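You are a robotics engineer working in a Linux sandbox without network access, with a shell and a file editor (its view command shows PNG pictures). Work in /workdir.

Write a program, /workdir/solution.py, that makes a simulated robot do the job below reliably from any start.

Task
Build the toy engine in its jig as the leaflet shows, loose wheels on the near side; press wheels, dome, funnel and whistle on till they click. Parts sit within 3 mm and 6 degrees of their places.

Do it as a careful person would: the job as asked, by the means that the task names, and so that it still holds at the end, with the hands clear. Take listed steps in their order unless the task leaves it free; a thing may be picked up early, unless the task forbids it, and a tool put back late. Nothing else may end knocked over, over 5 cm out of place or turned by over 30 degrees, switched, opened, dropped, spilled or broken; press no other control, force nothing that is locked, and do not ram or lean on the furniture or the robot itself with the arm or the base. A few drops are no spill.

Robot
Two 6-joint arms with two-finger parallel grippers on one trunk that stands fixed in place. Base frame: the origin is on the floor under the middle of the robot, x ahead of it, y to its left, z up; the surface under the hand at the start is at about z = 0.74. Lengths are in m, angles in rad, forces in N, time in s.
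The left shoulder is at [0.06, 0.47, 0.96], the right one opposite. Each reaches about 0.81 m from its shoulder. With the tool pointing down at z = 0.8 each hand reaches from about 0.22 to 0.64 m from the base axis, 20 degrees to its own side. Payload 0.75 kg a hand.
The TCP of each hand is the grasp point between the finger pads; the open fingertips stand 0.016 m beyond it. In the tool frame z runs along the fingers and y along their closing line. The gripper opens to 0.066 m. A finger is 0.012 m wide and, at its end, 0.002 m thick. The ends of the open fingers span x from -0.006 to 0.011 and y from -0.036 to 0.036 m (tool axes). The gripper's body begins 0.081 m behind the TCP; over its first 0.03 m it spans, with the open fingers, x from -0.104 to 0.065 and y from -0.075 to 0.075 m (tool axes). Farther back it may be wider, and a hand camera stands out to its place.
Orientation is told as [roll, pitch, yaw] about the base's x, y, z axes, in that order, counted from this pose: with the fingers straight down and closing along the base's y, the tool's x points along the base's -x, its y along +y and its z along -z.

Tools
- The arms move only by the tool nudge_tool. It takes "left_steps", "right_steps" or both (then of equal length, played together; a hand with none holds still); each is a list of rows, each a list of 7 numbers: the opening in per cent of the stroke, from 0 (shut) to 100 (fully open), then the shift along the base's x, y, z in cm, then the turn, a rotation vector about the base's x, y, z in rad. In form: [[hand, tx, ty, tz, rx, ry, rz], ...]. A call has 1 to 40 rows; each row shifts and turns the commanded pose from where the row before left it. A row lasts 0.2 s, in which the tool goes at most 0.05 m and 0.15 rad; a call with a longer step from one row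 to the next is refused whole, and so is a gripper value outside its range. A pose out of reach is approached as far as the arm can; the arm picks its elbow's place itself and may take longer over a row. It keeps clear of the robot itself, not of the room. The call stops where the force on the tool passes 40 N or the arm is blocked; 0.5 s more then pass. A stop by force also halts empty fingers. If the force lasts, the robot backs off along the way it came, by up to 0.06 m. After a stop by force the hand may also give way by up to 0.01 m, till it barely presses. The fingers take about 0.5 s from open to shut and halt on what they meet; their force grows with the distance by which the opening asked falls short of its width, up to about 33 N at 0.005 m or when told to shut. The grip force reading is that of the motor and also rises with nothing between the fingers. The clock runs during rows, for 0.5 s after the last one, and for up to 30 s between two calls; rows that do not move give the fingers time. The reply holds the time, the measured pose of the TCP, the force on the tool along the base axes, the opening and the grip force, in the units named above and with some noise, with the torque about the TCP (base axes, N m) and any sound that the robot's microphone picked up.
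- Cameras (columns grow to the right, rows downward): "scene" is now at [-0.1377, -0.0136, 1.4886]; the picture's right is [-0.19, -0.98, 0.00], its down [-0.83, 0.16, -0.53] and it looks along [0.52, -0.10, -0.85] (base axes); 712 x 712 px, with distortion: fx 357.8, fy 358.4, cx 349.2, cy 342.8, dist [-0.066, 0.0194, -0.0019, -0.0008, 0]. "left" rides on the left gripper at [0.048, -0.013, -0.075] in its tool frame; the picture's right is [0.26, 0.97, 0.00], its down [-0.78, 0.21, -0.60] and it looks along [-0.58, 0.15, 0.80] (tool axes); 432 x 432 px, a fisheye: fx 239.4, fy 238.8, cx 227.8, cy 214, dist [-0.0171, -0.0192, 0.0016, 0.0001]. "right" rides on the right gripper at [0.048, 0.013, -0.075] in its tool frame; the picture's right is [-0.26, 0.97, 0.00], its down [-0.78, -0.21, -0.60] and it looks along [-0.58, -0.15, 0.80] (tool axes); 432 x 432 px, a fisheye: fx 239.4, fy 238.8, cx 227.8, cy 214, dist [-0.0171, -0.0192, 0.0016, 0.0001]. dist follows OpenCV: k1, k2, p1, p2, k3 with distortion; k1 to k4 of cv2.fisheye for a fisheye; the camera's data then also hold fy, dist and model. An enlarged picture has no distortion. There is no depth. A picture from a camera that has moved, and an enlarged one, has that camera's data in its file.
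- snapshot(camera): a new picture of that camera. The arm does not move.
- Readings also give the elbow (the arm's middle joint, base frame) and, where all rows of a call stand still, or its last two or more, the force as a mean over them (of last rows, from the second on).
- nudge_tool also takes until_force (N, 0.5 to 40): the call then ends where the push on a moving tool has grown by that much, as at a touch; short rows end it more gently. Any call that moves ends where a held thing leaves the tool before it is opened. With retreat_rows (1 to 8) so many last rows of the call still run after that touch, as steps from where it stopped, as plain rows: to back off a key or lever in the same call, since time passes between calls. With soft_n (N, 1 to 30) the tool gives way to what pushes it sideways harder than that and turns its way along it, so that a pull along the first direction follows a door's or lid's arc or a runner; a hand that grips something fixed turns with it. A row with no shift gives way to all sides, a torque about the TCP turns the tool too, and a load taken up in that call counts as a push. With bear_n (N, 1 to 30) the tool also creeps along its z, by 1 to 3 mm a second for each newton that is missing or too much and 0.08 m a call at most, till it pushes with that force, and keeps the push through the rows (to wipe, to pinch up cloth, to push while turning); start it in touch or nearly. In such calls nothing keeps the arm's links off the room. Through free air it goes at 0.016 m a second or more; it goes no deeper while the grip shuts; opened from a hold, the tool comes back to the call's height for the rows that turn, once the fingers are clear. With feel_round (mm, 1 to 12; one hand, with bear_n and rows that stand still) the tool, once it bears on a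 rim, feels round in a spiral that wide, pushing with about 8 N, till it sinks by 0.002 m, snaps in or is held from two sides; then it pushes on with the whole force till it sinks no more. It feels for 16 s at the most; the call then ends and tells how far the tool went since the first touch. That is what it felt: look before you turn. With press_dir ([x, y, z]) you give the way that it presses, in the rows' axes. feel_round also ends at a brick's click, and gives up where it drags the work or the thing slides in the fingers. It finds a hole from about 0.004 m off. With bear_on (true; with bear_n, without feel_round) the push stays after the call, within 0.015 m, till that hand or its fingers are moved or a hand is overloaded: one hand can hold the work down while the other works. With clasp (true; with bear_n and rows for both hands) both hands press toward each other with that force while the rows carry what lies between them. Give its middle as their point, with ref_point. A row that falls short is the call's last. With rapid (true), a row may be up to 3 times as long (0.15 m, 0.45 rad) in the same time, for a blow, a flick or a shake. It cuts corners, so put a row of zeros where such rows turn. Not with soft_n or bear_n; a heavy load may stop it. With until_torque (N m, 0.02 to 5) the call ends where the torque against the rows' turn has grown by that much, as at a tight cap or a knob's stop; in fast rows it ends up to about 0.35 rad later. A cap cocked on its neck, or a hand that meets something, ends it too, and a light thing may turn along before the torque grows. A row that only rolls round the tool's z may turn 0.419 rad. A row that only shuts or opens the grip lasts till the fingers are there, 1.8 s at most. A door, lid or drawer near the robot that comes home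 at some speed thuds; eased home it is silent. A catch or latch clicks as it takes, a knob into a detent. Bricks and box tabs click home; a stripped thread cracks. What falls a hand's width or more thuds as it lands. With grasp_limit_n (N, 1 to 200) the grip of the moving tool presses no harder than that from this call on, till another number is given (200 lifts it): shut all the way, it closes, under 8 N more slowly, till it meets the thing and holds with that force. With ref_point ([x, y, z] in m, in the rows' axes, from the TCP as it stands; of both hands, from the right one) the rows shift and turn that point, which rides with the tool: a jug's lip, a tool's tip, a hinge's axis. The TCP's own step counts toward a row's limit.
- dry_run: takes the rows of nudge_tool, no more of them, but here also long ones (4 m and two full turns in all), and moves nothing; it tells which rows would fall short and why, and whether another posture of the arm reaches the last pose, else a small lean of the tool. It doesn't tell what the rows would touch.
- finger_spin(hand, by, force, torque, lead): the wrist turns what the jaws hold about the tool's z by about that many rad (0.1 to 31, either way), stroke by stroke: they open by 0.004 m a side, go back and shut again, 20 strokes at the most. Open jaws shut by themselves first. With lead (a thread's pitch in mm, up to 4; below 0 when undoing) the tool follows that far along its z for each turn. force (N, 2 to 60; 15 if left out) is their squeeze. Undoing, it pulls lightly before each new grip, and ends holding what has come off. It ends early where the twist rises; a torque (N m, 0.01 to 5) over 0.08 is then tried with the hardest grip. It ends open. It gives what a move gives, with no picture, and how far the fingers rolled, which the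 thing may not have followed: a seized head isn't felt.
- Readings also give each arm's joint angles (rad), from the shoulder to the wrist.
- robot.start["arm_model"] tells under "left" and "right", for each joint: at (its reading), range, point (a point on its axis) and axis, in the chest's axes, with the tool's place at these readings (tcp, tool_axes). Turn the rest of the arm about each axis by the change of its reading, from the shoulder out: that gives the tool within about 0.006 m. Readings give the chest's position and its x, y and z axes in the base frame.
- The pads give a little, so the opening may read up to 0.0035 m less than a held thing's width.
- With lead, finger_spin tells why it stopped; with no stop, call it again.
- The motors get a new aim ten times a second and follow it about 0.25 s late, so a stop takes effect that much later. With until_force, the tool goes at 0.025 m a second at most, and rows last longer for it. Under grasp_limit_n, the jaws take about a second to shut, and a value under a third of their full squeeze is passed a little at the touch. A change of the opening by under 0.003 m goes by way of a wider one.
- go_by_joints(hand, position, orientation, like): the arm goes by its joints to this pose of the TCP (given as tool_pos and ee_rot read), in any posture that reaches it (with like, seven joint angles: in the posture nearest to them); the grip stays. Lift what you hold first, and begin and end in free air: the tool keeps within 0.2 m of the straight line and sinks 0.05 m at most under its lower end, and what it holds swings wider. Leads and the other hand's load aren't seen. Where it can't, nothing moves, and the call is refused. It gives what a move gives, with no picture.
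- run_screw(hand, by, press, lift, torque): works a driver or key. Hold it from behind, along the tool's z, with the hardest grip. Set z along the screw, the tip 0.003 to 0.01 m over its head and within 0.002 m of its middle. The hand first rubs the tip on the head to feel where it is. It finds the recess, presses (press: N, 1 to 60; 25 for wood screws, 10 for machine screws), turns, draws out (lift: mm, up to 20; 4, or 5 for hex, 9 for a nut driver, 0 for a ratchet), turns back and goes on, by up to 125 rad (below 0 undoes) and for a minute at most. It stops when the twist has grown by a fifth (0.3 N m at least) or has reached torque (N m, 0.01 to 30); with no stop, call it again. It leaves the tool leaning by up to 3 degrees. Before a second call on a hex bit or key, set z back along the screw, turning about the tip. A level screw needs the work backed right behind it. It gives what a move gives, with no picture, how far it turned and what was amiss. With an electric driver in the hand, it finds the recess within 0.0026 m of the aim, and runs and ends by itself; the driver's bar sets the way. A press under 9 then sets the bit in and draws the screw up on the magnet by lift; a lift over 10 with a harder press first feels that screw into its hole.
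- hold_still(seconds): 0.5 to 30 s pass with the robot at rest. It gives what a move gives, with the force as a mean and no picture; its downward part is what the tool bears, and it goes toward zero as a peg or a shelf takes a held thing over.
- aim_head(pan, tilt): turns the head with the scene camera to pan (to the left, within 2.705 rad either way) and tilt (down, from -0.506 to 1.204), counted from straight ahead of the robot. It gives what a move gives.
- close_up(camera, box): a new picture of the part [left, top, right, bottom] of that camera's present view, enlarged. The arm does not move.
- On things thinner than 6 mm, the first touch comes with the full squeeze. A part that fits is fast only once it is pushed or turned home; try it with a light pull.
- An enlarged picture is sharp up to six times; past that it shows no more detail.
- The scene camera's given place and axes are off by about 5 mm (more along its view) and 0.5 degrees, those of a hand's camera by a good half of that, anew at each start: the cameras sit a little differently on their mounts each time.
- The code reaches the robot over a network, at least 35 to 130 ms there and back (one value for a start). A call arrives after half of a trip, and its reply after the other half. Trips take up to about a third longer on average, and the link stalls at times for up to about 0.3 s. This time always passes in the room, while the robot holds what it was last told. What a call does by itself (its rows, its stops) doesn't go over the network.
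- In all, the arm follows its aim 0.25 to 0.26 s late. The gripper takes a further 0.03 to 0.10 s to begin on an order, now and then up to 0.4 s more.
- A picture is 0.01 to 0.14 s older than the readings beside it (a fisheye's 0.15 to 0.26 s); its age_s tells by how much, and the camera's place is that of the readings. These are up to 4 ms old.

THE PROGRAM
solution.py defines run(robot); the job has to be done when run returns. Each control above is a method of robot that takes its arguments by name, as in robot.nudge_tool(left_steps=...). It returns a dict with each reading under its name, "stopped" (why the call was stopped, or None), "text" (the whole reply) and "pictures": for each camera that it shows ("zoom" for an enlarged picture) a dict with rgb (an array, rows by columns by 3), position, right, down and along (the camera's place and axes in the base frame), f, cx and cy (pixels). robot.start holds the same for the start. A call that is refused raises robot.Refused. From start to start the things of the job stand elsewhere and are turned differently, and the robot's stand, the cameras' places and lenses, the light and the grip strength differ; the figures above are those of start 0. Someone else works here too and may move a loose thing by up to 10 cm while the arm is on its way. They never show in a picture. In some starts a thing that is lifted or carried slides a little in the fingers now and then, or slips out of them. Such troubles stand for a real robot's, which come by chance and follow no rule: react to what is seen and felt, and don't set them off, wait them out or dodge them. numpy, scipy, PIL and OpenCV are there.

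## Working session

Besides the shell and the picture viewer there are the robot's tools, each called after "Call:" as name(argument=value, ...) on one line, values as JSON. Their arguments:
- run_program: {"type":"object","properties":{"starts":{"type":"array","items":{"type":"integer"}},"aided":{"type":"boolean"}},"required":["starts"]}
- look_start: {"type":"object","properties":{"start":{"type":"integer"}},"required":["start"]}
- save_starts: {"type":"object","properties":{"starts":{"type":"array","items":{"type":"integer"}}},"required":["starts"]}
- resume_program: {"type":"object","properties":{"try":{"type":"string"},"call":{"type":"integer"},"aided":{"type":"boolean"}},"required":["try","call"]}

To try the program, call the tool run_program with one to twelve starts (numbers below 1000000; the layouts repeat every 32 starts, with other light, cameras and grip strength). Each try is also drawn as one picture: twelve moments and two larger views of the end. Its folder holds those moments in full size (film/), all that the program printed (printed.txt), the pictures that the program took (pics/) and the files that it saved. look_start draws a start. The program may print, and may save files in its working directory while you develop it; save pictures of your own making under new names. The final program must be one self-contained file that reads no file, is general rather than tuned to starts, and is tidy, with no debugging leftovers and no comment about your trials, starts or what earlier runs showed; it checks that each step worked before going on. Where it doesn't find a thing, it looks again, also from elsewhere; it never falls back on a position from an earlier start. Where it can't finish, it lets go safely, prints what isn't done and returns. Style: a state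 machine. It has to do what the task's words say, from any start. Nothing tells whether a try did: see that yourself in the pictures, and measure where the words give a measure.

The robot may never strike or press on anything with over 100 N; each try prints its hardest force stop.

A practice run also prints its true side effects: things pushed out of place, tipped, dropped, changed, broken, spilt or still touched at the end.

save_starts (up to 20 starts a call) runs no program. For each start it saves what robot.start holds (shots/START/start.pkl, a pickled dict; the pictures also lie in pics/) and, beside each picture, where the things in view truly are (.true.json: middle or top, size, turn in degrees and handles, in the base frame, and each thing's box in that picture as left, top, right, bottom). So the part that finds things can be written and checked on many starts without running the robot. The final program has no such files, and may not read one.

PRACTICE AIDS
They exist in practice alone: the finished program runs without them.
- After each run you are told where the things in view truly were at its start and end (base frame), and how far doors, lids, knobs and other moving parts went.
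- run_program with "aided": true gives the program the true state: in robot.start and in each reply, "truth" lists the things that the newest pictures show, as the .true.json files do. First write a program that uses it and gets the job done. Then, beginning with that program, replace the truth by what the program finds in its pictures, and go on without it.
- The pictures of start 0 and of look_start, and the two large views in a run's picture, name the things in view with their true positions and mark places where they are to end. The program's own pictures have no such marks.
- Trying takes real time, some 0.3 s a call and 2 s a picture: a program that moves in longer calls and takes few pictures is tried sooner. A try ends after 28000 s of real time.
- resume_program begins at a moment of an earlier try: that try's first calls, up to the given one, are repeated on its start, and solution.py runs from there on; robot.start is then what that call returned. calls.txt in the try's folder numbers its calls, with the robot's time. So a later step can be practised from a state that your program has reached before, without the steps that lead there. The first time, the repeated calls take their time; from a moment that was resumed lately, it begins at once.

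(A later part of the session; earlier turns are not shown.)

```bash
cd /workdir; cat src/g_plan.py
```

```text
# ----------------------------------------------------------------------------- planning

PARKING = {hand: pose((0.25, side * 0.55, 1.12), DOWN) for hand, side in zip(HANDS, (1, -1))}
LEANS = (0, 12, 24, 30, 36, 45, 54, 63, 78, 90, 102, 117, 126, 135, 145, 160, 180)
BACK = pose(-Z * 0.03)
LIFT = 0.04
FOREARM_CLUSTER = Cluster([Body(Shape().box((-35, 35), (-35, 35), (-300, 0)), np.eye(4))])


def hand_bodies(tool, gap):
    return finger_bodies(tool, gap) + [Body(PALM, tool)]


@functools.cache
def hand_cluster(gap_in_mm):
    return Cluster(hand_bodies(np.eye(4), gap_in_mm * MM))


@functools.cache
def finger_cluster(side):
    return Cluster([Body(FINGERS[side], np.eye(4))])


@functools.cache
def part_cluster(kind):
    return Cluster(kind.bodies(np.eye(4)))


HAND_CORNERS = hand_cluster(50).corners[ConvexHull(hand_cluster(50).corners).vertices]


class Grasp:
    """Where the hand is in a part's frame, how wide it is on the part, and how wide on its way there."""

    def __init__(self, tool, width, opening, lean=0.0, cost=0.0):
        self.tool, self.width, self.opening, self.lean, self.cost = tool, width, opening, lean, cost

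    @property
    def release(self):
        """How wide the hand has to open to let go."""
        return min(self.opening, max(self.width + 4 * MM, self.opening - 7 * MM))

    def slid(self, tool):
        return Grasp(tool, self.width, self.opening, self.lean, self.cost)


class GripGrasp(Grasp):
    """A grip taken with the hand leaning about the closing line, and perhaps askew. It has no opening unless just the pads touch the part."""

    def __init__(self, kind, grip, lean, skew=0.0, roll=0.0):
        askew = about_z(skew) @ rot(np.cross(grip.closing, Z) * roll)
        closing, along = askew @ grip.closing, askew @ rot(grip.closing * lean) @ -Z
        turn = np.c_[np.cross(closing, along), closing, along]
        point = grip.point(lean) + Z * (len(grip.band) - 1) * grip.width / 2 * abs(np.tan(roll))
        self.tool = pose(point - turn @ (PAD_MIDDLE, 0, FINGERTIP - grip.depth), turn)
        self.kind, self.width, self.lean, self.askew = kind, grip.width, lean, np.hypot(skew * (not kind.round), roll)
        self.cost = grip.cost + 3 * self.askew

    def clear(self, gap, back):
        return part_cluster(self.kind).clearance(hand_cluster(round(gap / MM)), self.tool @ pose(-Z * back), 0.01) > 1.4 * MM

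    def touches(self, side):
        finger = shifted(self.tool, Z * 2 * MM) @ pose(Y * side * (self.width / 2 - 3 * MM))
        return part_cluster(self.kind).clearance(finger_cluster(side), finger, 0.01) < 0

    def opening(self):
        if not (all(map(self.touches, FINGERS)) if self.askew else self.clear(self.width + 4 * MM, 0)):
            return None
        return first(gap for gap in np.minimum(self.width + np.array([11, 18, 25]) * MM, FULL_GAP)
                     if all(self.clear(gap - 2 * MM, back) for back in (0, 0.008, 0.018, 0.03)))


@functools.cache
def grasps_of(kind):
    leans = {side * lean for lean in LEANS for side in (1, -1) if lean < (110 if kind.flips else 180)} | {0 if kind.flips else 180}
    rolls = (0, 18 * DEG, -18 * DEG) if kind in (BOILER, SMOKEBOX) else (0,)
    grasps = [GripGrasp(kind, grip, lean * DEG, 0, roll) for grip in kind.grips for lean in sorted(leans) for roll in rolls
              if not roll or grip.closing is Y]
    return [grasp for grasp in grasps if grasp.opening]


@functools.cache
def askew_grasps_of(kind):
    """More grasps, at any lean and not all square to the part's faces: good enough to fetch it from the edge of the reach."""
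    random, count = np.random.default_rng(0), 1500 if kind.round else 6000
    leans = random.choice((1, -1), count) * random.triangular(0, 40, 120, count)
    askew = random.uniform(-1, 1, (count, 2)) * ((9, 5.5) if kind is PLATE else (26, 24)) * (random.random((count, 2)) < 0.75)
    return [GripGrasp(kind, random.choice(kind.grips), *angles) for angles in np.radians(np.c_[leans, askew])]


def strain(q):
    """A cost for postures near the joints' limits or with a stretched elbow; infinite out of reach."""
    room = np.minimum(q - JOINT_RANGE[0], JOINT_RANGE[1] - q) - (0.12, 0.025, 0.2, 0.12, 0.07, 0.12)
    cost = (np.maximum(0, 1 - room / (0.3, 0.12, 0.57, 0.8, 0.38, 0.6)) ** 2) @ (1, 1, 5.2, 1, 1.8, 1)
    return np.where((room > 0).all(-1), cost + 0.05 * np.abs(q[..., 5]), np.inf)


def lean_costs(tools):
    """A cost for a leaning hand; infinite where it lies nearly flat or touches the table."""
    lean = np.arccos(np.clip(-tools[..., 2, 2], -1, 1))
    height = (tools[..., 2, :3] @ HAND_CORNERS.T).min(-1) + tools[..., 2, 3] - TABLE
    return np.where((lean < 72 * DEG) & (height > 1.1 * MM), (lean / 0.8) ** 2, np.inf)


def slant_costs(tools):
    """A cost for a camera that sees what the fingers hold from the side rather than from above."""
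    slant = np.arccos(-tools[..., 2, :3] @ unit(PADS - CAMERA_MOUNTS["left"][:3, 3] * (1, 0, 1)))
    return (np.maximum(0, slant - 40 * DEG) / (18 * DEG)) ** 2


def posture_costs(arm, tools, lift):
    """What poses of the hand cost on a bare table, if it also has to get to where the lift takes it."""
    costs = lean_costs(tools)
    possible = np.isfinite(costs)
    costs[possible] += np.maximum(strain(arm.reach(tools[possible])), 0.5 * strain(arm.reach(pose(lift) @ tools[possible])))
    return costs


class Choice:
    """A pose of a part at which an arm can hold it with a grasp."""

    def __init__(self, cost, arm, grasp, place):
        self.cost, self.arm, self.grasp, self.place = cost, arm, grasp, place
        self.tool = place @ grasp.tool


class Options:
    """The ways to hold a part at one of some poses, by pairs of an arm and a grasp.

    Each pair has a cheap lower bound on its cost; its clearance is only worked out when asked for."""

    def __init__(self, planner, pairs, places, lift, fitting):
        self.planner, self.pairs, self.places, self.lift, self.fitting = planner, pairs, places, lift, fitting
        self.costs = np.array([[grasp.cost / 2] * len(places) for _, grasp in pairs])
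        for arm in planner.arms:
            if own := [k for k, pair in enumerate(pairs) if pair[0] is arm]:
                self.costs[own] += posture_costs(arm, places @ np.array([[pairs[k][1].tool] for k in own]), lift)
        self.bounds, self.choices = self.costs.min(1), {}

    def charge(self, costs):
        self.costs += costs
        self.bounds = self.costs.min(1)

    def sweep(self, choice):
        """The hand's gap and its poses at the part, on its way back, and on its way in from the side."""
        tools = [choice.tool, choice.tool @ BACK] + ([] if self.lift[2] else [shifted(choice.tool, self.lift)])
        return choice.grasp.release if self.fitting else choice.grasp.opening, tools

    def best(self, k):
        if k not in self.choices:
            (arm, grasp), best = self.pairs[k], Choice(np.inf, *self.pairs[k], self.places[0])
            for i in np.argsort(self.costs[k]):
                if self.costs[k, i] >= best.cost or not grasp.opening:
                    break
                choice = Choice(self.costs[k, i], arm, grasp, self.places[i])
                choice.cost += self.planner.crowding(arm, *self.sweep(choice))
                best = min(best, choice, key=lambda option: option.cost)
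            self.choices[k] = best
        return self.choices[k]

    def ranked(self, count, extra=0.0):
        """The best few choices, each with its cost plus the extra one of its pair."""
        found, extra = [], np.broadcast_to(extra, self.bounds.shape)
        for k in np.argsort(self.bounds + extra):
            if self.bounds[k] + extra[k] >= (found[count - 1][0] if len(found) >= count else np.inf):
                break
            if np.isfinite(self.best(k).cost):
                found = sorted(found + [(self.best(k).cost + extra[k], k)])
        return [self.best(k) for _, k in found[:count]]

    def least(self):
        return min([choice.cost for choice in self.ranked(1)], default=np.inf)

    def takes(self, kind, rest):
        """The best few choices with which the part could be set down in a rest."""
        tools = pose(Z * TABLE) @ rest @ kind.symmetries @ np.array([[grasp.tool] for _, grasp in self.pairs])
        return self.ranked(10, lean_costs(tools).min(1))


class Plan:
    """A part is to be picked and then fitted for a step, or used to rake another one out by a stroke, or else set down."""

    def __init__(self, cost, thing, pick, put, step=None):
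        self.cost, self.thing, self.pick, self.put, self.step = cost, thing, pick, put, step
        self.raked, self.stroke = None, None


def cheapest(options):
    return min((option for option in options if option and np.isfinite(option.cost)), key=lambda option: option.cost, default=None)


class Planner:
    """Chooses grasps, places and ways among some bodies that stand on the table."""

    def __init__(self, world, arms, bodies):
        self.world, self.arms, self.obstacles = world, arms, Cluster(bodies)

    def clearance(self, arm, cluster, q, limit):
        """How far the hand and the forearm keep from things, and how high the hand's lowest point is."""
        tool = arm.calibration.tool(arm.hand, q)
        forearm = pose(tool[:3, 3] - tool[:3, 2] * HAND_LENGTH, about_z(q[0]) @ about_y(q[1] + q[2]))
        room = self.obstacles.clearance(cluster, tool, limit)
        if forearm[2, 3] < TABLE + 0.3:
            room = min(room, self.obstacles.clearance(FOREARM_CLUSTER, forearm, limit))
        return room, (cluster.corners @ tool[2, :3]).min() + tool[2, 3] - TABLE

    def crowding(self, arm, gap, tools):
        """What it costs that things come near the hand in these poses; infinite if they touch."""
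        room = 0.01
        for q in arm.reach(np.array(tools)):
            room = self.clearance(arm, hand_cluster(round(gap / MM)), q, room)[0] if np.isfinite(q).all() else 0
            if room < 0.8 * MM:
                return np.inf
        return 3 * (1 - room / 0.01) ** 3

    def picks(self, kind, place, pairs=None):
        return Options(self, pairs or list(itertools.product(self.arms, grasps_of(kind))), place @ kind.symmetries, Z * LIFT, False)

    def fetches(self, thing):
        """The picks for setting a part down elsewhere: square ones, and askew ones if those are hard."""
        picks = self.picks(thing.kind, thing.pose)
        if picks.least() <= 4.5:
            return picks
        askew = self.picks(thing.kind, thing.pose, list(itertools.product(self.arms, askew_grasps_of(thing.kind))))
        return self.picks(thing.kind, thing.pose, picks.pairs + [(choice.arm, choice.grasp) for choice in askew.ranked(8)])

    def fits(self, step, pairs=None):
        pairs = pairs or list(itertools.product(self.arms, grasps_of(step.kind)))
        places = pose(Z * step.short) @ self.world.jig @ step.place @ step.kind.symmetries
        options = Options(self, pairs, places, step.entry * (step.catches[0] + 0.012 - step.short), True)
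        if step.kind is WHEEL:
            options.charge([[0 if 20 * DEG < grasp.lean < 40 * DEG else np.inf] for _, grasp in pairs])
        elif step.kind is not AXLE:
            options.charge(slant_costs(places @ np.array([[grasp.tool] for _, grasp in pairs])))
        return options

    def spots(self, kind, rest):
        """Poses at which a part can be set down clear of everything else, and what their crowding costs."""
        grid = self.world.jig[:3, 3] + np.mgrid[-0.22:0.2:0.02, -0.45:0.46:0.025, 0:1].reshape(3, -1).T
        radius = np.linalg.norm(apply(rest, kind.corners)[:, :2], axis=1).max()
        to_edge = grid[:, 0] - grid[0, 0] + 0.05
        room = np.min([self.obstacles.distances(grid + Z * height) for height in (0.004, 0.11)] + [to_edge], axis=0) - radius
        turns = [pose(rotation=rot(Z * yaw)) @ rest for yaw in np.arange(12) * np.pi / 6]
        turns = turns[:1] if kind.round and abs(rest[2, 2]) > 0.99 else turns
        free = np.flatnonzero((room > (-0.07 if kind is PLATE else 0.018)) & (grid[:, 0] > 0.25))
        free = free[::len(free) * len(turns) // 2500 + 1]
        return (np.array([pose(grid[k]) @ turn for k in free for turn in turns]).reshape(-1, 4, 4),
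                np.repeat(2 * (1 - room[free].clip(0, 0.07) / 0.07) ** 2, len(turns)))

    def relay(self, thing, takes, onward, rest):
        """A plan that sets the part down in a rest with one of the takes, where one of the onward choices gets at it."""
        kind, legs = thing.kind, [takes] + ([onward] if onward else [])
        spots, crowding = self.spots(kind, rest)
        if not takes or not len(spots):
            return None
        places = spots[:, None] @ kind.symmetries
        bounds = [np.array([end.cost + posture_costs(end.arm, places @ end.grasp.tool, Z * LIFT).min(1) for end in leg]) for leg in legs]
        totals, best = crowding + sum(bound.min(0) for bound in bounds), None
        roomy = (k for k in np.argsort(totals) if np.isfinite(totals[k]) and self.room(kind, spots[k]) > 0.014)
        for k in itertools.islice(roomy, 50):
            if best and totals[k] > best.cost - 0.1:
                break
            ways = [cheapest(Plan(leg[i].cost + at.cost, thing, leg[i], at) for i in np.argsort(bound[:, k])[:2]
                             for at in self.picks(kind, spots[k], [(leg[i].arm, leg[i].grasp)]).ranked(1))
                    for leg, bound in zip(legs, bounds)]
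            if all(ways):
                best = cheapest([best, Plan(crowding[k] + sum(way.cost for way in ways), thing, ways[0].pick, ways[0].put)])
        return best

    def direct(self, thing, puts, step=None):
        """The best plan that puts the part in place with the grasp that picks it."""
        picks, best = self.picks(thing.kind, thing.pose, puts.pairs), None
        for k in np.argsort(picks.bounds + puts.bounds):
            if picks.bounds[k] + puts.bounds[k] >= (best.cost if best else np.inf):
                break
            if np.isfinite(picks.best(k).cost):
                best = cheapest([best, Plan(picks.best(k).cost + puts.best(k).cost, thing, picks.best(k), puts.best(k), step)])
        return best

    def room(self, kind, place):
        """How far a part at a pose keeps from things."""
        return self.obstacles.clearance(part_cluster(kind), place, 0.02)

    def strokes(self, thing):
        """Straight pushes that bring a part to where it can be picked, even if it strays a little, with their costs; the best first."""
        room, lengths = self.room(thing.kind, thing.pose), np.arange(0.03, 0.28, 0.025)
        ways = [self.world.jig[:3, :3] @ about_z(heading) @ X for heading in np.arange(32) * np.pi / 16]
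        fetches, free = np.full((len(ways), len(lengths)), 12.0), np.zeros((len(ways), len(lengths)), bool)
        for i, way in enumerate(ways):
            for k, moved in enumerate(shifted(thing.pose, way * length) for length in lengths):
                if self.room(thing.kind, moved) < min(4 * MM, room - 1.5 * MM):
                    break
                free[i, k], fetches[i, k] = True, min(self.picks(thing.kind, moved).least(), 9)
        strokes = []
        for i, k in np.argwhere(fetches < 8):
            strays = [j % len(ways) for j in range(i - 3, i + 4) if free[j % len(ways), 0] and (abs(j - i) < 2 or room < 6 * MM)]
            shorter = fetches[i, k - 1] if k else 8
            if shorter > 1.5:
                strokes.append((0.35 * (fetches[i, k] + fetches[strays, k].max()) + 0.3 * shorter + 10 * lengths[k], ways[i] * lengths[k]))
        return sorted(strokes, key=lambda stroke: stroke[0])

    def rakes(self, thing, stroke):
        """The ways to hold the footplate aslant, with its lower end just above the table, so that it can push a part along a stroke."""
        way, part, places, costs = unit(stroke), Cluster(thing.bodies), [], []
        line, bulk = pose(np.r_[thing.middle[:2], TABLE + 4 * MM], np.c_[way, np.cross(Z, way), Z]), ConvexHull(thing.kind.corners).volume
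        for dip in np.radians((8, 25, 45, 70, 90, 110)):
            tilted = pose(rotation=about_y(dip))
            lowest = min(apply(tilted, PLATE.corners), key=lambda corner: corner[2])
            starts = (line @ shifted(tilted, (-lowest[0] - back, 0, -lowest[2])) for back in np.arange(0.012, 0.2, 0.003))
            start = next(start for start in starts if part.clearance(part_cluster(PLATE), start, 0.02) > 0.01)
            for aside in sorted(np.arange(-36, 37, 6) * MM, key=abs):
                place = shifted(start, line[:3, 1] * aside)
                if (room := min(self.room(PLATE, shifted(place, stroke * share)) for share in (0, 0.33, 0.67, 1))) > 2.5 * MM:
                    places += list(place @ PLATE.symmetries)
                    costs += [(aside / 0.015) ** 2 + (np.sin(dip) * bulk / 8e-5) ** 2 + (4 * MM / room) ** 2] * len(PLATE.symmetries)
                    if room > 8 * MM:
                        break
        if not places:
            return None
        pairs = [(arm, grasp) for arm in self.arms for grasp in grasps_of(PLATE) if abs(grasp.lean) < 60 * DEG]
        options = Options(self, pairs, np.array(places), stroke, True)
        options.charge(costs)
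        return options

    def detour(self, thing, puts):
        """The best plan that sets the part down on the way to its place, upright if one move can do that."""
        kind, picks, onward = thing.kind, self.fetches(thing), puts.ranked(6)
        rests = kind.rests[:1] + [rest for rest in kind.rests[1:] if not thing.upright and abs(rest[2, 2] - thing.pose[2, 2]) > 0.5]
        for targets, rest in itertools.product((onward, []), rests) if onward else ():
            if relay := self.relay(thing, picks.takes(kind, rest), targets, rest):
                relay.cost += 2 + 3 * thing.relays + (0 if targets else 20)
                return relay
        return None

    def pinches(self, step):
        """The best way to pinch a wheelset: one fingertip on top of the far wheel, the other at the near hub."""
        choices = []
        for arm, lean, side in itertools.product(self.arms, np.arange(-35, 36, 5) * DEG, (1, -1)):
            turn = rot(X * lean) @ rot(-Y * 19.5 * DEG) @ rot(Z * side * np.pi / 2) @ DOWN
            tip = np.array([PAD_MIDDLE, np.sign(turn[0, 1]) * FULL_GAP / 2, FINGERTIP])
            tread = self.world.jig @ pose((0.025, step.y, AXLE_HEIGHT * MM), rot(X * lean)) @ pose(Z * 0.022)
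            tool = pose(tread[:3, 3] - self.world.jig[:3, :3] @ turn @ tip, self.world.jig[:3, :3] @ turn)
            cost = posture_costs(arm, tool[None], tread[:3, 2] * 0.03)[0] + (lean / 0.6) ** 2
            if np.isfinite(cost):
                cost += self.crowding(arm, FULL_GAP, [tool, shifted(tool, tread[:3, 2] * 0.025)])
                choices.append(Choice(cost, arm, Grasp(inv(tread) @ tool, FULL_GAP, FULL_GAP), tread))
        return cheapest(choices)

    def pokes(self, thing, hub, radius, stroke):
        """The best pose in which the shut fingers end a stroke against a part, with their tips at a radius above a hub."""
        part, options, best = Cluster(thing.bodies), [], None
        for arm, lean, tilt, quarter in itertools.product(self.arms, np.arange(-36, 37, 12) * DEG, np.arange(0, 37, 12) * DEG, range(4)):
            leaning = self.world.jig[:3, :3] @ rot(X * lean)
            turn = leaning @ rot(-Y * tilt) @ rot(Z * quarter * np.pi / 2) @ DOWN
            tool = pose(hub + leaning[:, 2] * radius - turn @ PADS, turn)
            options.append((posture_costs(arm, tool[None], Z * 0.03)[0], arm, tool))
        for cost, arm, tool in sorted(options, key=lambda option: option[0]):
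            if cost >= (best.cost if best else np.inf):
                break
            backs = (back for back in np.arange(0, 0.012, 0.5 * MM)
                     if part.clearance(hand_cluster(0), shifted(tool, -unit(stroke) * back), 0.01) > 0)
            if (back := next(backs, None)) is not None:
                end = shifted(tool, -unit(stroke) * back)
                cost += (back / 0.005) ** 2 + self.crowding(arm, 0, [end, shifted(end, -stroke), shifted(end, Z * 0.03 - stroke)])
                best = cheapest([best, Choice(cost, arm, Grasp(np.eye(4), 0, 0), end)])
        return best

    def raised(self, arm, cluster, q, level):
        """The posture in which the hand's lowest point is up at a level, drawn in as far as the reach needs."""
        tool = arm.calibration.tool(arm.hand, q)
        lift = Z * max(0, level - self.clearance(arm, cluster, q, 0)[1])
        inward = unit((SHOULDERS[arm.hand] - tool[:3, 3] + tool[:3, 2] * HAND_LENGTH) * (1, 1, 0))
        options = arm.reach(np.array([shifted(tool, lift + inward * pull) for pull in np.arange(0, 0.25, 0.01)]))
        return next((option for option in options if option[2] > min(q[2], 0.55)), q + (0, -2 * lift[2], 0, 0, 0, 0))

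    def route(self, arm, cluster, goal, margin):
        """Postures that lead the hand up, over everything in between, and down to the goal."""
        def shortfall(start, end, least):
            count = int(norm((end - start) * (5, 5, 4, 2, 2, 1)) / 0.12) + 2
            rooms = [self.clearance(arm, cluster, q, least) for q in np.linspace(start, end, count)]
            return least - min(min(room, height + 0.01) for room, height in rooms) - 2 * MM

        routes, narrow = [], [self.clearance(arm, cluster, q, margin)[0] for q in (arm.q, goal)]
        for level in (0.085, 0.13, 0.18, 0.23, 0.29):
            knots = [arm.q] + [self.raised(arm, cluster, q, level) for q in (arm.q, goal)] + [goal]
            routes.append((sum(max(0, shortfall(*leg)) for leg in zip(knots, knots[1:], (narrow[0], margin, narrow[1]))), knots[1:]))
            if routes[-1][0] == 0:
                break
        return min(routes, key=lambda route: route[0])[1]


def plan_step(world, arms, step):
    """The next thing to do for a step: fit a part, bring one into reach, or clear away what is in the way."""
    room = [body for back in (0, 0.02) for body in step.kind.bodies(world.jig @ shifted(step.place, step.entry * back))]
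    blockers = in_the_way(world, [], room)
    if any(thing.kind is not step.kind for thing in blockers) or len(blockers) > 1:
        return plan_clearing(world, arms, [], room) or first(plan_raking(world, arms, thing) for thing in blockers)
    planners = {thing: Planner(world, arms, world.bodies(thing)) for thing in blockers or world.loose_things() if thing.kind is step.kind}
    best = cheapest(planner.direct(thing, planner.fits(step), step) for thing, planner in planners.items())
    for thing, planner in planners.items():
        if not best or best.cost > planner.picks(thing.kind, thing.pose).least() + planner.fits(step).least() + 3:
            best = cheapest([best, planner.detour(thing, planner.fits(step))])
    bare = Planner(world, arms, world.fixtures() + world.engine())
    for thing, planner in planners.items():
        for options in (lambda among: among.fits(step), lambda among: among.fetches(thing))[:1 if best else 2]:
            free = options(bare)
            if options(planner).least() > free.least() + 2.5:
                gap, tools = free.sweep(free.ranked(1)[0])
                if plan := plan_clearing(world, arms, [thing], [body for tool in tools for body in hand_bodies(tool, gap)]):
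                    return plan
    return best or first(plan_raking(world, arms, thing) for thing in planners if bare.fetches(thing).least() > 8)


def in_the_way(world, spared, sweep):
    """The loose parts that some bodies would touch."""
    cluster = Cluster(sweep)
    return [thing for thing in world.loose_things() if thing not in spared
            and cluster.clearance(part_cluster(thing.kind), thing.pose, 0.01) < 4 * MM]


def plan_clearing(world, arms, spared, sweep):
    """A plan that takes a loose part out of the way of some bodies."""
    shadow = [Body(body.shape, shifted(body.pose, -Z * drop)) for body in sweep for drop in (0, 0.04)]
    return first(plan_removal(world, arms, thing, shadow) for thing in in_the_way(world, spared, sweep) if thing.relays < 3)


def plan_removal(world, arms, thing, shunned=()):
    """A plan that sets a part down where it is in nobody's way and can be picked when its turn comes."""
    picks, step = Planner(world, arms, world.bodies(thing)).fetches(thing), last_step(thing.kind)
    onward = Planner(world, arms, world.fixtures() + world.engine_before(step)).fits(step).ranked(6)
    apron = [Body(APRON, world.jig)] if any(map(world.lacks, STEPS[:6])) else []
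    later = Planner(world, arms, world.bodies(thing) + world.engine_before(step) + apron + list(shunned))
    return first(later.relay(thing, picks.takes(thing.kind, rest), targets, rest) for rest in thing.kind.rests for targets in (onward, []))


def plan_unloading(world, arms, thing, take):
    """A plan that sets down a held part: so that it stands if that can be done, or else just as it hangs."""
    planner, hanging = Planner(world, arms, world.bodies(thing)), thing.kind.resting(thing.pose)
    rests = thing.kind.rests + [shifted(hanging, Z * height) for height in (0, 0.008, 0.02)]
    return first(planner.relay(thing, [take], [], rest) for rest in rests)


def plan_raking(world, arms, thing):
    """The next thing to do so that the footplate pushes a part out of where no hand gets at it."""
    plate = first(other for other in world.loose_things() if other.kind is PLATE and other is not thing)
    if not plate or thing.relays > 4:
        return None
    bare, planner = Planner(world, arms, world.fixtures() + world.engine()), Planner(world, arms, world.bodies(plate))
    among, plans = Planner(world, arms, [body for body in world.bodies(thing) if body.shape not in PLATE.pieces[0]]), []
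    for cost, stroke in bare.strokes(thing)[:30]:
        if plans and cost > min(plan.cost for plan in plans) - 1:
            break
        shares = np.linspace(0, 1, 6)
        path = [body for share in shares for body in thing.kind.bodies(shifted(thing.pose, stroke * share))]
        blockers = in_the_way(world, [thing], path)
        rakes = (bare if blockers else among).rakes(thing, stroke) or bare.rakes(thing, stroke)
        if rakes and np.isfinite(rakes.least()):
            put = rakes.ranked(1)[0]
            path += [body for share in shares for body in hand_bodies(shifted(put.tool, stroke * share), FULL_GAP)
                     + PLATE.bodies(shifted(put.place, stroke * share))]
            blockers = set(blockers + in_the_way(world, [thing, plate], path))
            plan = plan_clearing(world, arms, [thing], path) if blockers else planner.direct(plate, rakes)
            if plan and not blockers:
                plan.raked, plan.stroke = thing, stroke
            if plan := plan or not blockers and planner.detour(plate, rakes):
                plan.cost += cost + (0 if plan.raked else put.cost + 2 * len(blockers))
                plans.append(plan)
    return cheapest(plans)


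def plan_ahead(world, arms):
    """A plan that fetches a part from where the growing engine would shut it in, while the footplate is still at hand."""
    now = Planner(world, arms, world.fixtures() + world.engine())
    for thing in world.loose_things():
        if thing.relays < 4:
            later = Planner(world, arms, world.fixtures() + world.engine_before(last_step(thing.kind))).picks(thing.kind, thing.pose).least()
            if later > 2 and later > min(now.picks(thing.kind, thing.pose).least() + 2, 8):
                plan = plan_removal(world, arms, thing) if later > 8 or not thing.relays else None
                if plan := plan or later > 8 and plan_raking(world, arms, thing):
                    return plan
    return None
```

```bash
cd /workdir; cat src/c_parts.py; cat dev/ed.py dev/sum.sh dev/log.sh dev/pinch.py; cat dev/x2.py dev/x3.py 2>/dev/null | head -80; cat dev/mk.py
```

```text
# ----------------------------------------------------------------------------- the engine's parts

TABLE = 0.74
SLOTS = (52, 0, -52)
AXLE_HEIGHT = 33


def jig_shape():
    """The jig with the chassis in it. The engine runs along y, with the tall peg at the plus end."""
    outline = [(-119, 22), (119, 22), (119, 38), (102, 38), (102, 58)]
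    for y in SLOTS:
        outline += [(y + 8, 58), (y + 8, 39), (y + 5.5, 39), (y + 5.5, 28),
                    (y - 5.5, 28), (y - 5.5, 39), (y - 8, 39), (y - 8, 58)]
    shape = Shape().prism(outline + [(-102, 58), (-102, 38), (-119, 38)], (-20, 20), solid=False)
    shape.slab((-20, 20), (-119, 119), (0, 22)).box((-20, 20), (-119, 119), (22, 28))
    for lower, upper in (((-119, -57.5), (-102, -60)), ((-46.5, -5.5), (-44, -8)),
                         ((5.5, 46.5), (8, 44)), ((57.5, 119), (60, 102))):
        shape.box((-20, 20), lower, (27, 38)).box((-20, 20), upper, (37, 58))
    for y, top in ((78, 154), (26, 97.6), (-26, 122.2), (-78, 122.2)):
        shape.lathe([(5, 57), (5, top - 2.2), (3.5, top)], (0, y))
    for end in (1, -1):
        shape.lathe([(3.9, 37), (3.9, 51), (2.6, 53)], (0, end * 110.5))
        shape.slab((-30.1, 30.1), sorted((end * 120, end * 150)), (0, 31)).mark(circle(2.9, 31.3, (0, end * 135.3)), Z)
        for side in (1, -1):
            shape.slab(sorted((side * 21, side * 30.1)), sorted((end * 95, end * 119)), (0, 31))
    return shape


def drum_shape(length, holes):
    """A lying cylinder, flat at the top and the bottom."""
    angles = np.linspace(-1, 1, 9) * np.arcsin(22 / 25)
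    side = 25 * np.c_[np.cos(angles), np.sin(angles)]
    return Shape().prism(np.r_[side, -side] + (0, 22), (-length / 2, length / 2)).holes(5.5, holes, 0, 44)


def cab_shape():
    shape = Shape().slab((-26, 26), (-26, 26), (0, 66), corner=2).holes(5.5, [(0, 0)], 0, 66)
    window = circle(11.2, 26, (0, 46.5))[:, [2, 0, 1]]
    for quarter in range(4):
        turn = rot(Z * quarter * np.pi / 2)
        shape.mark(window @ turn.T, turn @ X)
    return shape


def wheel_shape():
    return Shape().lathe([(20, 0), (22, 2), (22, 10), (20, 12)])


WHEEL_FACE = Shape().holes(9.5, [(0, 0)], 0, 12).holes(5.2, [(0, 0)], 0, 12)


class Grip:
    """Where the pads can close on a part, in mm: on a point that the fingertips pass by depth.

    A band of two heights in place of the point's z lets the fingertips go down to the band's far end."""

    def __init__(self, point, closing, width, depth, cost=0.0):
        self.across, self.band = np.array(point[:2]) * MM, np.atleast_1d(point[2]) * MM
        self.closing, self.width, self.depth, self.cost = closing, width * MM, depth * MM, cost

    def point(self, lean):
        below = self.depth * abs(np.cos(lean)) + 5.5 * MM * abs(np.sin(lean))
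        if len(self.band) == 1 or abs(np.cos(lean)) < 0.3:
            return np.r_[self.across, self.band.mean()]
        return np.r_[self.across, self.band[0] + below if np.cos(lean) > 0 else self.band[1] - below]


class Kind:
    """A kind of part, as it stands upright on the origin.

    turns: in how many turns about z it looks the same (0 for round parts); flips: whether also upside down.
    sides: the directions that can point down once it has fallen over; props: more of them if it leans on something."""

    def __init__(self, name, pieces, turns, flips, grips, sides, props=()):
        self.name, self.pieces, self.round, self.flips, self.grips = name, pieces, turns == 0, flips, grips
        self.colour = pieces[0][1]
        self.corners = np.concatenate([corners for shape, _ in pieces for corners in shape.corners])
        self.height = self.corners[:, 2].max()
        self.middle = Z * self.height / 2
        self.turns = turns or 24
        self.symmetries = np.array([pose(rotation=rot(Z * 2 * np.pi * k / self.turns)) for k in range(self.turns)])
        if flips:
            self.symmetries = np.r_[self.symmetries, self.symmetries @ pose(Z * self.height, rot(X * np.pi))]
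        self.lies = [self.resting(pose(rotation=rot(turn_between(unit(side + 1e-6 * X), -Z)))) for side in (-Z, *sides, *props)]
        self.rests = self.lies[:1 + len(sides)]

    def resting(self, place):
        """The same turn, with the middle above the origin and the lowest point on it."""
        return shifted(place, -np.r_[apply(place, self.middle)[:2], apply(place, self.corners)[:, 2].min()])

    def bodies(self, place):
        return [Body(shape, place, colour) for shape, colour in self.pieces]


AXLE = Kind("axle", [(wheel_shape(), "red"),
                     (Shape().lathe([(5, 11), (5, 54), (4, 54.01), (4, 65), (3, 66)], pieces=[(0, 1), (2, 4)]), "wood")],
            0, False, [Grip((0, 0, 65), Y, 8, 4), Grip((0, 0, 40), Y, 10, 5)], [X + 0.32 * Z], [X - 0.3 * Z, X - Z, X - 2.5 * Z])
WHEEL = Kind("wheel", [(wheel_shape().holes(9.5, [(0, 0)], 0, 12).holes(5, [(0, 0)], 0, 12), "red")],
             0, False, [Grip((0, 0, (2.5, 9.5)), Y, 44, 4)], [X], [X - 0.6 * Z, X - 2.5 * Z])
KEEPER = Kind("keeper", [(Shape().slab((-7.4, 7.4), (-19.8, 19.8), (0, 18.8), corner=0.6, bevel=0.6), "walnut")], 2, True,
              [Grip((0, 0, (11, 19)), Y, 39.6, 2), Grip((0, 0, 10), Y, 39.6, 3), Grip((0, 0, 10), X, 14.8, 3)]
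              + [Grip((0, y, (11, 19)), X, 14.8, 2, abs(y) / 40) for y in (0, 12, -12)], [X, Y])
BEAM = Kind("buffer beam", [(Shape().slab((-8, 8), (-29, 29), (0, 19.6), corner=1.5).holes(4.4, [(0, 0)], 0, 19.6), "yellow")], 2, True,
            [Grip((0, 0, 10), Y, 58, 3)] + [Grip((0, y, 10), X, 16, 2, abs(y) / 25) for y in (0, 26, -26)], [X, Y])
PLATE = Kind("footplate", [(Shape().slab((-120, 120), (-29, 29), (0, 10), corner=3)
                            .holes(5.5, [(x, 0) for x in (-78, -26, 26, 78)], 0, 10), "walnut")], 2, True,
             [Grip((x, 0, (2, 8)), Y, 58, 3, (x / 40) ** 2) for x in (0, 20, -20, 40, -40, 65, -65, 95, -95)], [Y])
BOILER = Kind("boiler", [(drum_shape(102, [(-26, 0), (26, 0)]), "green")], 2, True,
              [Grip((x, 0, 22), Y, 50, 8, (x / 45) ** 2) for x in (0, 20, -20, 38, -38)], [X, Y])
SMOKEBOX = Kind("smokebox", [(drum_shape(52, [(0, 0)]), "black")], 2, True, [Grip((0, 0, 22), Y, 50, 8), Grip((0, 0, 26), X, 52, 3)], [X, Y])
CAB = Kind("cab", [(cab_shape(), "blue")], 4, False, [Grip((0, 0, z), Y, 52, 3) for z in (33, 52)], [X, Z])
ROOF = Kind("roof", [(Shape().lathe([(29, 0), (29, 6), (12, 10)]).holes(5.5, [(0, 0)], 0, 10), "white")],
            0, False, [Grip((0, 0, (1.6, 7)), Y, 58, 3)], [X, Z])
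WHISTLE = Kind("whistle", [(Shape().lathe([(9.8, 0), (9.8, 13), (5, 15), (5, 19), (7.5, 21), (7.5, 22), (3, 27)],
                                          pieces=[(0, 2), (3, 6)]), "red")],
               0, False, [Grip((0, 0, (2.5, 12)), Y, 19.6, 4)], [X])
DOME = Kind("dome", [(Shape().lathe([(14, 0), (14, 12), (13.2, 15.5), (11.6, 18.7), (9.2, 21.4), (5, 23.4), (1, 24)]), "yellow")],
            0, False, [Grip((0, 0, (2.5, 13)), Y, 28, 4)], [X, Z])
FUNNEL = Kind("funnel", [(Shape().lathe([(11.5, 0), (11.2, 11), (10, 24), (16.8, 38), (16.8, 42)], pieces=[(0, 2), (2, 4)]), "black")],
              0, False, [Grip((0, 0, 39), Y, 33.6, 5), Grip((0, 0, (3, 14)), Y, 23, 4)], [X - 0.14 * Z, Z])
CAPS = (DOME, FUNNEL, WHISTLE)


class Step:
    """One part's place in the jig's frame, in mm, with its turn in quarters.

    catches: how far from that place it meets a peg or a rim on its way in. It keeps aside
    by so much on that way, and it is let go short of its place."""

    def __init__(self, kind, position, turn, catches, aside=0 * X, short=0):
        self.kind, self.place, self.aside = kind, pose(np.array(position) * MM, rot(turn * np.pi / 2)), aside * MM
        self.catches, self.short, self.entry = np.array(catches) * MM, short * MM, -X if kind is WHEEL else Z
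        self.y = self.place[1, 3]

    def __str__(self):
        return f"the {self.kind.name} at {self.y / MM:+.0f} mm"


STEPS = ([Step(AXLE, (32, y, AXLE_HEIGHT), -Y, [47, 11], aside=2.5 * X) for y in SLOTS]
         + [Step(WHEEL, (-22, y, AXLE_HEIGHT), -Y, [12]) for y in sorted(SLOTS, key=abs)]
         + [Step(KEEPER, (0, y, 39), Z, [19], short=9.5) for y in SLOTS]
         + [Step(BEAM, (0, y, 38), Z, [20, 15], aside=0.8 * np.sign(y) * Y) for y in (110.5, -110.5)]
         + [Step(PLATE, (0, 0, 58), Z, [96, 64.2, 39.6]), Step(BOILER, (0, 0, 68), Z, [54.2, 29.6]),
            Step(SMOKEBOX, (0, -78, 68), Z, [54.2, 44]), Step(CAB, (0, 78, 68), Z, [86, 44]), Step(ROOF, (0, 78, 134), Z, [20]),
            Step(DOME, (0, -26, 112), Z, [10.2]), Step(FUNNEL, (0, -78, 112), Z, [10.2]), Step(WHISTLE, (0, 78, 144), Z, [10])])


def last_step(kind):
    return [step for step in STEPS if step.kind is kind][-1]


JIG = jig_shape()
LEAFLET = Shape().loft([np.array([(lean, -210, z), (back, -210, z), (back, 210, z), (lean, 210, z)])
                        for lean, back, z in ((0, 170, 0), (160, 170, 255))])
APRON = Shape().box((-160, 60), (-110, 110), (0, 30))
STAND = Shape().box((-400, 185), (-700, 700), (740, 840))


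# ----------------------------------------------------------------------------- the hand's shape

FULL_GAP = 0.066
PAD_MIDDLE, FINGERTIP = 3.4 * MM, 15.5 * MM
PADS = np.array([PAD_MIDDLE, 0, FINGERTIP])


def finger_shape(side):
    """One finger, with the end of its pad at y = 0. The pads lean together toward the tips."""
    levels = [(-74, -22, 18, 8, 31), (-50, -27, 29, 6.5, 30), (-30, -18.7, 17.4, 4.84, 22.2), (15.5, -1.6, 8.5, 0, 1.45)]
    rings = [np.array([(x0, side * y0, z), (x1, side * y0, z), (x1, side * y1, z), (x0, side * y1, z)])[::side]
             for z, x0, x1, y0, y1 in levels]
    shape = Shape().loft(rings[2:])
    shape.keep_edges(shape.ends[:, :, 2].max(1) > 0)
    return shape.solid(rings[1:3]).solid(rings[:2])


def palm_shape():
    """The rail, the two camera housings and the wrist."""
    shape = Shape().box((-24, 22), (-75, 75), (-103, -73)).box((20, 66), (-25, 25), (-94, -72))
    shape.solid([(x, y, z) for y in (-23, 23) for x, z in ((-20, -100), (-63, -112), (-103, -95), (-113, -118), (-74, -138), (-20, -138))])
    return shape.box((-24, 24), (-34, 34), (-230, -100))


FINGERS = {side: finger_shape(side) for side in (1, -1)}
PALM = palm_shape()


def finger_bodies(tool, gap):
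    return [Body(shape, tool @ pose(Y * side * gap / 2), "black", margin=0.9 * MM) for side, shape in FINGERS.items()]


def sub(path,old,new,count=1):
    p='/workdir/src/'+[f for f in __import__('os').listdir('/workdir/src') if f.startswith(path)][0] if '/' not in path else path
    s=open(p).read()
    assert s.count(old)>=1,('missing',path,old[:60])
    assert count!=1 or s.count(old)==1,('ambiguous',path,old[:60])
    open(p,'w').write(s.replace(old,new))
def method(path,name,new,indent=4):
    """replaces (or with new='' removes) a def"""
    import re,os
    p='/workdir/src/'+[f for f in os.listdir('/workdir/src') if f.startswith(path)][0]
    s=open(p).read(); pad=' '*indent
    m=list(re.finditer(r'^%sdef %s\(.*\n(?:(?:%s .*)?\n)*'%(pad,name,pad),s,flags=re.M)); assert len(m)==1,(name,len(m)); m=m[0]
    tail='\n'*(len(m.group())-len(m.group().rstrip('\n')))
    open(p,'w').write(s[:m.start()]+(new.strip('\n')+tail if new else '')+s[m.end():])
#!/bin/bash
for d in /workdir/runs/$1_start*; do echo "== $(basename $d): $(grep -c 'INSPECT' $d/o.txt) fits; $(grep 'END' $d/o.txt | sed 's/  */ /g')"; grep -E 'TROUBLE|Traceback|Error|engine is built' $d/o.txt | sed 's/  */ /g' | cut -c1-200 | head -${2:-8}; done
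#!/bin/bash
# log.sh run [from-pattern] : compact log
grep -v '^      f' /workdir/runs/$1/o.txt | awk -v pat="${2:-PLAN}" '$0~pat{p=1} p' | sed 's/  */ /g; s/\[ /[/g' | cut -c1-${3:-170}
import re,sys,glob
rows=[]
for d in sorted(sum((glob.glob(f'/workdir/runs/{a}_start*') for a in sys.argv[1:]),[])):
    T=[]
    for l in open(d+'/o.txt'):
        if re.match(r'\s*\d+ T ',l) and 'flush' not in l:
            tips=re.findall(r'\[([-\d. ]+)\]',l)[-1].split(); T.append((l.split()[2],[float(x) for x in tips],re.findall(r'\((-?\d+), (\d+), (\d+)\)',l),l))
        if 'PINCH' in l:
            sets=[t for t in T if t[0]=='set'][-1]; k=T.index(sets); g=[t for t in T[k:] if t[0]=='gap'][0]; b=T[T.index(g)-1]
            m=re.search(r'PINCH (\(.*?\)) the wheel at (\S+) mm (\w+)',l)
            rows.append((m[3],m[1],b[1][0],'%s %-8s %4s %-5s set %.1f borne %.1f z %.1f tilt %s | gap %s far %.1f near %.1f z %.1f tilt %s'%(d[-10:].replace('start','').lstrip('s/'),m[1],m[2],m[3],sets[1][0],b[1][0],b[1][1],b[2][0][2],g[3].split()[3],g[1][0],g[1][2],g[1][3],[x[2] for x in g[2]]))); T=[]
for r in sorted(rows): print(r[3].replace("'",''))
W=[None]
def TW():
    j=_J[0]; p=apply(j.world.jig,(0,W[0].step.y,.033)); out=[]
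    for name,dx in (('axle',0),('loose',-.028)):
        t=[x for x in j.link.readings['truth'] if name in x['name'] and norm(np.array(x['centre'])-p-(dx,0,0))<.025]
        out+=[(round((x['centre'][0]-p[0])*1e3),round(x['centre'][2]*1e3),x['tilt']) for x in t]
    return out
def tips(a):
    J=inv(_J[0].world.jig)@a.tool; t=[apply(J,(PAD_MIDDLE,s*a.gap/2,FINGERTIP)) for s in (1,-1)]; t.sort(key=lambda v:-v[0]); return mm(np.r_[t[0][::2],t[1][::2]])
_p=Hands.pinch
def pinch(s,w,*a):
    W[0]=w
    try: _p(s,w,*a); P('PINCH',a,w.step,w.home,TW())
    finally: W[0]=None
Hands.pinch=pinch
wrapm(Arm,'bear',lambda s,r,a,k: W[0] and P('T',a[0].round(),tips(s),TW()))
wrapm(Arm,'set_gap',lambda s,r,a,k: W[0] and P('T gap',mm(s.gap),tips(s),TW()))
wrapm(Arm,'settle',lambda s,r,a,k: W[0] and P('T set',tips(s),TW()))
def TT(s,thing):
    t=[x for x in s.link.readings['truth'] if thing.kind.name.split()[-1] in x['name'] and ('loose' in x['name'])==(thing.kind is WHEEL) and ('roof' in x['name'])==(thing.kind is ROOF)]
    p=apply(s.world.jig@thing.step.place,thing.kind.middle); t.sort(key=lambda x:norm(np.array(x['centre'])-p))
    return [(mm(np.array(x['centre'])-p).round(),x['tilt'],x.get('yaw')) for x in t[:1]]
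wrapm(Hands,'inspect',lambda s,r,a,k,pre=lambda s,t: P('TRUE',t.step,TT(s,t)): 0)
_pf=Hands.push_flush
def push_flush(s,a):
    W[0]=a
    try: P('T before flush',TW()); _pf(s,a); P('T after flush',TW())
    finally: W[0]=None
Hands.push_flush=push_flush
def AXS():
    j=_J[0]; out=[]
    for y in SLOTS:
        p=apply(j.world.jig,(0,y*MM,.033)); t=[x for x in j.link.readings['truth'] if 'axle' in x['name'] and norm(np.array(x['centre'])-p)<.028 and x['tilt']>60]
        out+=['%d/%d/%d'%(round(x['centre'][0]*1e3)%100,round(x['centre'][2]*1e3)-773,x['tilt']) for x in t[:1]] or ['-']
    return ' '.join(out)
_ax=['']; _lc2=Link.call
def _call2(self,control,**a):
    r=_lc2(self,control,**a); j=_J[0]
    if j and j.world.jig is not None and j.world.next_step in STEPS[:7] and 'truth' in j.link.readings:
        s=AXS()
        if s!=_ax[0]: _ax[0]=s; P('AX #%d'%_calls[0],s,[f.name for f in traceback.extract_stack() if f.name in vars(Hands) or f.name in('advance','settle','glide','set_gap','bear')][-3:])
    return r
Link.call=_call2
_ra=Hands.rest_axle
def rest_axle(s,level):
    arm=s.load.arm; c=_calls[0]; _ra(s,level)
    P('RELEASE',arm.hand[0],_calls[0]-c,mm(apply(arm.tool,PADS)-apply(level,PADS)),'lag',mm(apply(arm.calibration.tool(arm.hand,arm.goal),PADS)-apply(arm.tool,PADS)),AXS())
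Hands.rest_axle=rest_axle
"""mk.py [halt] [keep] [stop=N] [resume=run/call] [x=file]"""
import sys,glob
a=dict((x.split('=',1)+[''])[:2] for x in sys.argv[1:])
s=''.join(open(f).read() for f in sorted(glob.glob('/workdir/src/*.py')))
if 'clean' not in a:
    s+='\nKEEP=%r\n'%('keep' in a)+open('/workdir/dev/dbg.py').read()
    if 'halt' in a: s+='HALT[0]=%s\n'%(a['halt'] or 1)
    if 'trace' in a: s+='TRACE[0]=True\n'
    if 'stop' in a: s+=f'STOP[0]=lambda job,name: name=="choose" and job.world.next_step is not None and STEPS.index(job.world.next_step)>={a["stop"]} and ({a["stop"]}<6 or not job.world.unsecured())\n'
    if 'resume' in a: r,c=a['resume'].split('/'); s+=f'RESUME[0]="/workdir/runs/{r}/s{int(c):04d}.pkl"\n'
    for x in a.get('x','').split(',') if 'x' in a else (): s+=open('/workdir/dev/'+x).read()
open('/workdir/solution.py','w').write(s.rstrip('\n')+'\n'); compile(s,'solution.py','exec'); print(len(s.splitlines()),'lines')
```

```bash
cd /workdir; python3 dev/pinch.py 054 | cut -c1-150; grep -n "T \|PINCH" runs/054_start1/o.txt | grep -v PLAN | sed 's/  */ /g' | cut -c1-130 | head -30
```

```text
054_0 ()        +52 False set 23.8 borne 21.4 z 53.3 tilt 89 | gap 60.1 far 20.7 near -35.5 z 32.1 tilt [89, 89]
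054_9 ()        +52 False set 23.5 borne 22.0 z 49.0 tilt 90 | gap 60.3 far 22.7 near -33.6 z 22.5 tilt [90, 94]
54_15 ()        -52 False set 21.0 borne 23.3 z 42.6 tilt 90 | gap 60.3 far 23.6 near -33.1 z 19.9 tilt [90, 94]
054_9 ()        +52 False set 23.2 borne 23.7 z 53.3 tilt 87 | gap 59.4 far 21.3 near -33.9 z 27.1 tilt [90, 90]
054_1 ()         +0 False set 29.0 borne 30.3 z 54.6 tilt 86 | gap 65.9 far 30.4 near -31.5 z 33.1 tilt [86, 90]
054_1 ()         +0 False set 28.2 borne 30.5 z 55.1 tilt 86 | gap 65.9 far 30.4 near -31.7 z 34.2 tilt [86, 90]
054_2 ()        +52 True  set 22.3 borne 21.4 z 54.7 tilt 90 | gap 60.5 far 21.0 near -35.7 z 34.1 tilt [90, 90]
054_9 ()        +52 True  set 23.1 borne 22.3 z 54.1 tilt 89 | gap 61.6 far 21.9 near -35.9 z 32.7 tilt [90, 90]
054_0 ()        -52 True  set 23.1 borne 22.6 z 54.0 tilt 90 | gap 61.2 far 21.6 near -35.8 z 32.8 tilt [90, 90]
054_2 ()        -52 True  set 22.8 borne 22.7 z 54.2 tilt 88 | gap 61.7 far 22.7 near -34.9 z 32.2 tilt [88, 88]
054_7 ()        +52 True  set 22.3 borne 22.8 z 53.6 tilt 88 | gap 61.1 far 21.8 near -35.6 z 33.2 tilt [90, 90]
54_10 ()        -52 True  set 22.9 borne 23.1 z 54.2 tilt 89 | gap 62.1 far 22.9 near -35.3 z 32.7 tilt [90, 90]
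54_13 ()        -52 True  set 23.7 borne 23.1 z 53.9 tilt 88 | gap 60.4 far 21.8 near -34.9 z 32.9 tilt [90, 90]
54_15 ()        -52 True  set 24.6 borne 23.4 z 53.7 tilt 89 | gap 61.4 far 22.8 near -35.1 z 33.2 tilt [90, 90]
54_11 ()        +52 True  set 24.5 borne 23.6 z 54.7 tilt 90 | gap 63.1 far 23.5 near -35.9 z 33.6 tilt [90, 90]
054_2 ()         +0 True  set 24.0 borne 23.8 z 54.6 tilt 88 | gap 62.2 far 22.7 near -35.7 z 33.6 tilt [90, 90]
054_4 ()        +52 True  set 24.0 borne 23.8 z 54.3 tilt 87 | gap 62.3 far 22.6 near -35.4 z 31.6 tilt [90, 90]
054_7 ()        -52 True  set 23.5 borne 23.8 z 53.8 tilt 89 | gap 61.8 far 22.9 near -35.5 z 34.0 tilt [90, 90]
54_14 ()         +0 True  set 23.0 borne 23.8 z 53.5 tilt 88 | gap 63.0 far 23.0 near -35.6 z 30.6 tilt [89, 89]
54_15 ()        +52 True  set 23.5 borne 24.0 z 55.1 tilt 89 | gap 63.1 far 23.7 near -35.3 z 33.1 tilt [90, 90]
054_4 ()        -52 True  set 23.1 borne 24.1 z 54.4 tilt 87 | gap 63.4 far 23.8 near -35.5 z 32.2 tilt [88, 88]
54_13 ()         +0 True  set 22.2 borne 24.2 z 53.6 tilt 87 | gap 62.4 far 23.3 near -34.8 z 31.3 tilt [90, 90]
054_0 ()         +0 True  set 23.6 borne 24.4 z 53.7 tilt 87 | gap 62.4 far 22.9 near -35.5 z 31.9 tilt [89, 89]
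54_11 ()         +0 True  set 23.7 borne 24.5 z 54.4 tilt 90 | gap 65.0 far 24.5 near -35.8 z 30.2 tilt [90, 90]
054_8 ()         +0 True  set 23.3 borne 24.7 z 53.5 tilt 86 | gap 63.2 far 24.5 near -34.7 z 31.5 tilt [86, 86]
54_14 ()        +52 True  set 24.0 borne 24.8 z 53.1 tilt 87 | gap 63.2 far 24.1 near -35.4 z 32.1 tilt [88, 88]
054_7 ()         +0 True  set 23.4 borne 25.0 z 53.5 tilt 87 | gap 64.1 far 24.2 near -35.4 z 30.0 tilt [88, 88]
54_10 ()         +0 True  set 23.4 borne 25.1 z 53.7 tilt 86 | gap 63.6 far 24.8 near -34.7 z 31.7 tilt [87, 87]
054_0 ()        +52 True  set 23.2 borne 25.2 z 53.3 tilt 87 | gap 64.2 far 25.0 near -34.8 z 30.2 tilt [88, 92]
054_9 ()         +0 True  set 23.7 borne 25.4 z 54.0 tilt 87 | gap 64.1 far 24.7 near -34.8 z 30.3 tilt [88, 88]
054_9 ()        -52 True  set 23.5 borne 25.4 z 53.7 tilt 87 | gap 63.8 far 25.3 near -34.7 z 32.3 tilt [88, 88]
54_13 ()        +52 True  set 22.6 borne 25.7 z 52.8 tilt 85 | gap 64.3 far 25.5 near -34.4 z 29.6 tilt [86, 86]
54_14 ()        -52 True  set 24.0 borne 25.7 z 53.0 tilt 86 | gap 64.2 far 25.5 near -34.6 z 30.2 tilt [87, 87]
054_4 ()         +0 True  set 23.2 borne 25.9 z 54.1 tilt 86 | gap 64.6 far 26.0 near -34.6 z 32.1 tilt [86, 86]
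054_8 ()        +52 True  set 23.0 borne 25.9 z 52.9 tilt 85 | gap 64.1 far 25.5 near -34.5 z 30.4 tilt [86, 86]
54_11 ()        -52 True  set 23.0 borne 26.1 z 53.7 tilt 85 | gap 64.9 far 26.1 near -34.9 z 31.6 tilt [85, 85]
54_10 ()        +52 True  set 23.7 borne 26.3 z 53.5 tilt 86 | gap 64.6 far 26.0 near -34.6 z 30.9 tilt [86, 86]
54_15 ()         +0 True  set 23.4 borne 27.1 z 53.5 tilt 85 | gap 65.3 far 26.9 near -34.1 z 30.4 tilt [85, 85]
1: 0 START call 0 real 0
58: 361 FIT call 177 real 386
87: 404 INSPECT call 218 real 428
98: 424 FIT call 232 real 442
126: 468 INSPECT call 274 real 483
137: 496 FIT call 289 real 499
170: 540 INSPECT call 332 real 541
181: 567 FIT call 348 real 557
201: 604 INSPECT call 390 real 611
212: 627 FIT call 407 real 628
234: 665 INSPECT call 449 real 680
257: 736 FIT call 498 real 733
276: 770 INSPECT call 536 real 773
281: 771 T before flush [(0, 773, 90), (-29, 772, 90)]
283: 771 T after flush [(0, 773, 90), (-29, 772, 90)]
285: 791 T set [ 21.7 82.4 -40.3 60.9] [(0, 773, 90), (-29, 772, 90)]
290: 798 T set [ 27.4 57. -34.7 35.8] [(0, 773, 90), (-29, 772, 90)]
292: 803 T set [ 28.2 54.6 -34. 33.6] [(0, 773, 90), (-29, 773, 90)]
294: 805 T [-9. -1. -2.] [ 28.2 54.1 -34. 33.1] [(0, 773, 90), (-29, 773, 90)]
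297: 806 T [-9. -1. -5.] [ 28.8 54. -33.4 32.9] [(0, 773, 88), (-29, 774, 89)]
300: 807 T [-9. -2. -8.] [ 29. 53.7 -33.2 32.6] [(0, 774, 87), (-29, 775, 89)]
303: 808 T [ -9. -3. -12.] [ 29.5 53.5 -32.7 32.4] [(0, 774, 86), (-29, 775, 90)]
305: 810 T [ -9. -4. -15.] [ 29.8 53.4 -32.4 32.3] [(0, 774, 86), (-29, 775, 90)]
308: 811 T [0. 0. 0.] [ 30.5 55.1 -31.6 33.7] [(2, 774, 86), (-27, 776, 90)]
310: 812 T gap 65.9 [ 30.4 55.6 -31.7 34.2] [(2, 774, 86), (-27, 776, 90)]
312: 814 PINCH () the wheel at +0 mm False [(2, 773, 90), (-28, 772, 90)]
314: 814 T before flush [(2, 773, 90), (-28, 772, 90)]
316: 814 T after flush [(2, 773, 90), (-28, 772, 90)]
318: 821 T set [ 21. 79.9 -41.1 58.2] [(2, 773, 90), (-28, 772, 90)]
323: 833 T set [ 28.4 55.9 -33.9 35. ] [(2, 773, 90), (-28, 772, 90)]
```

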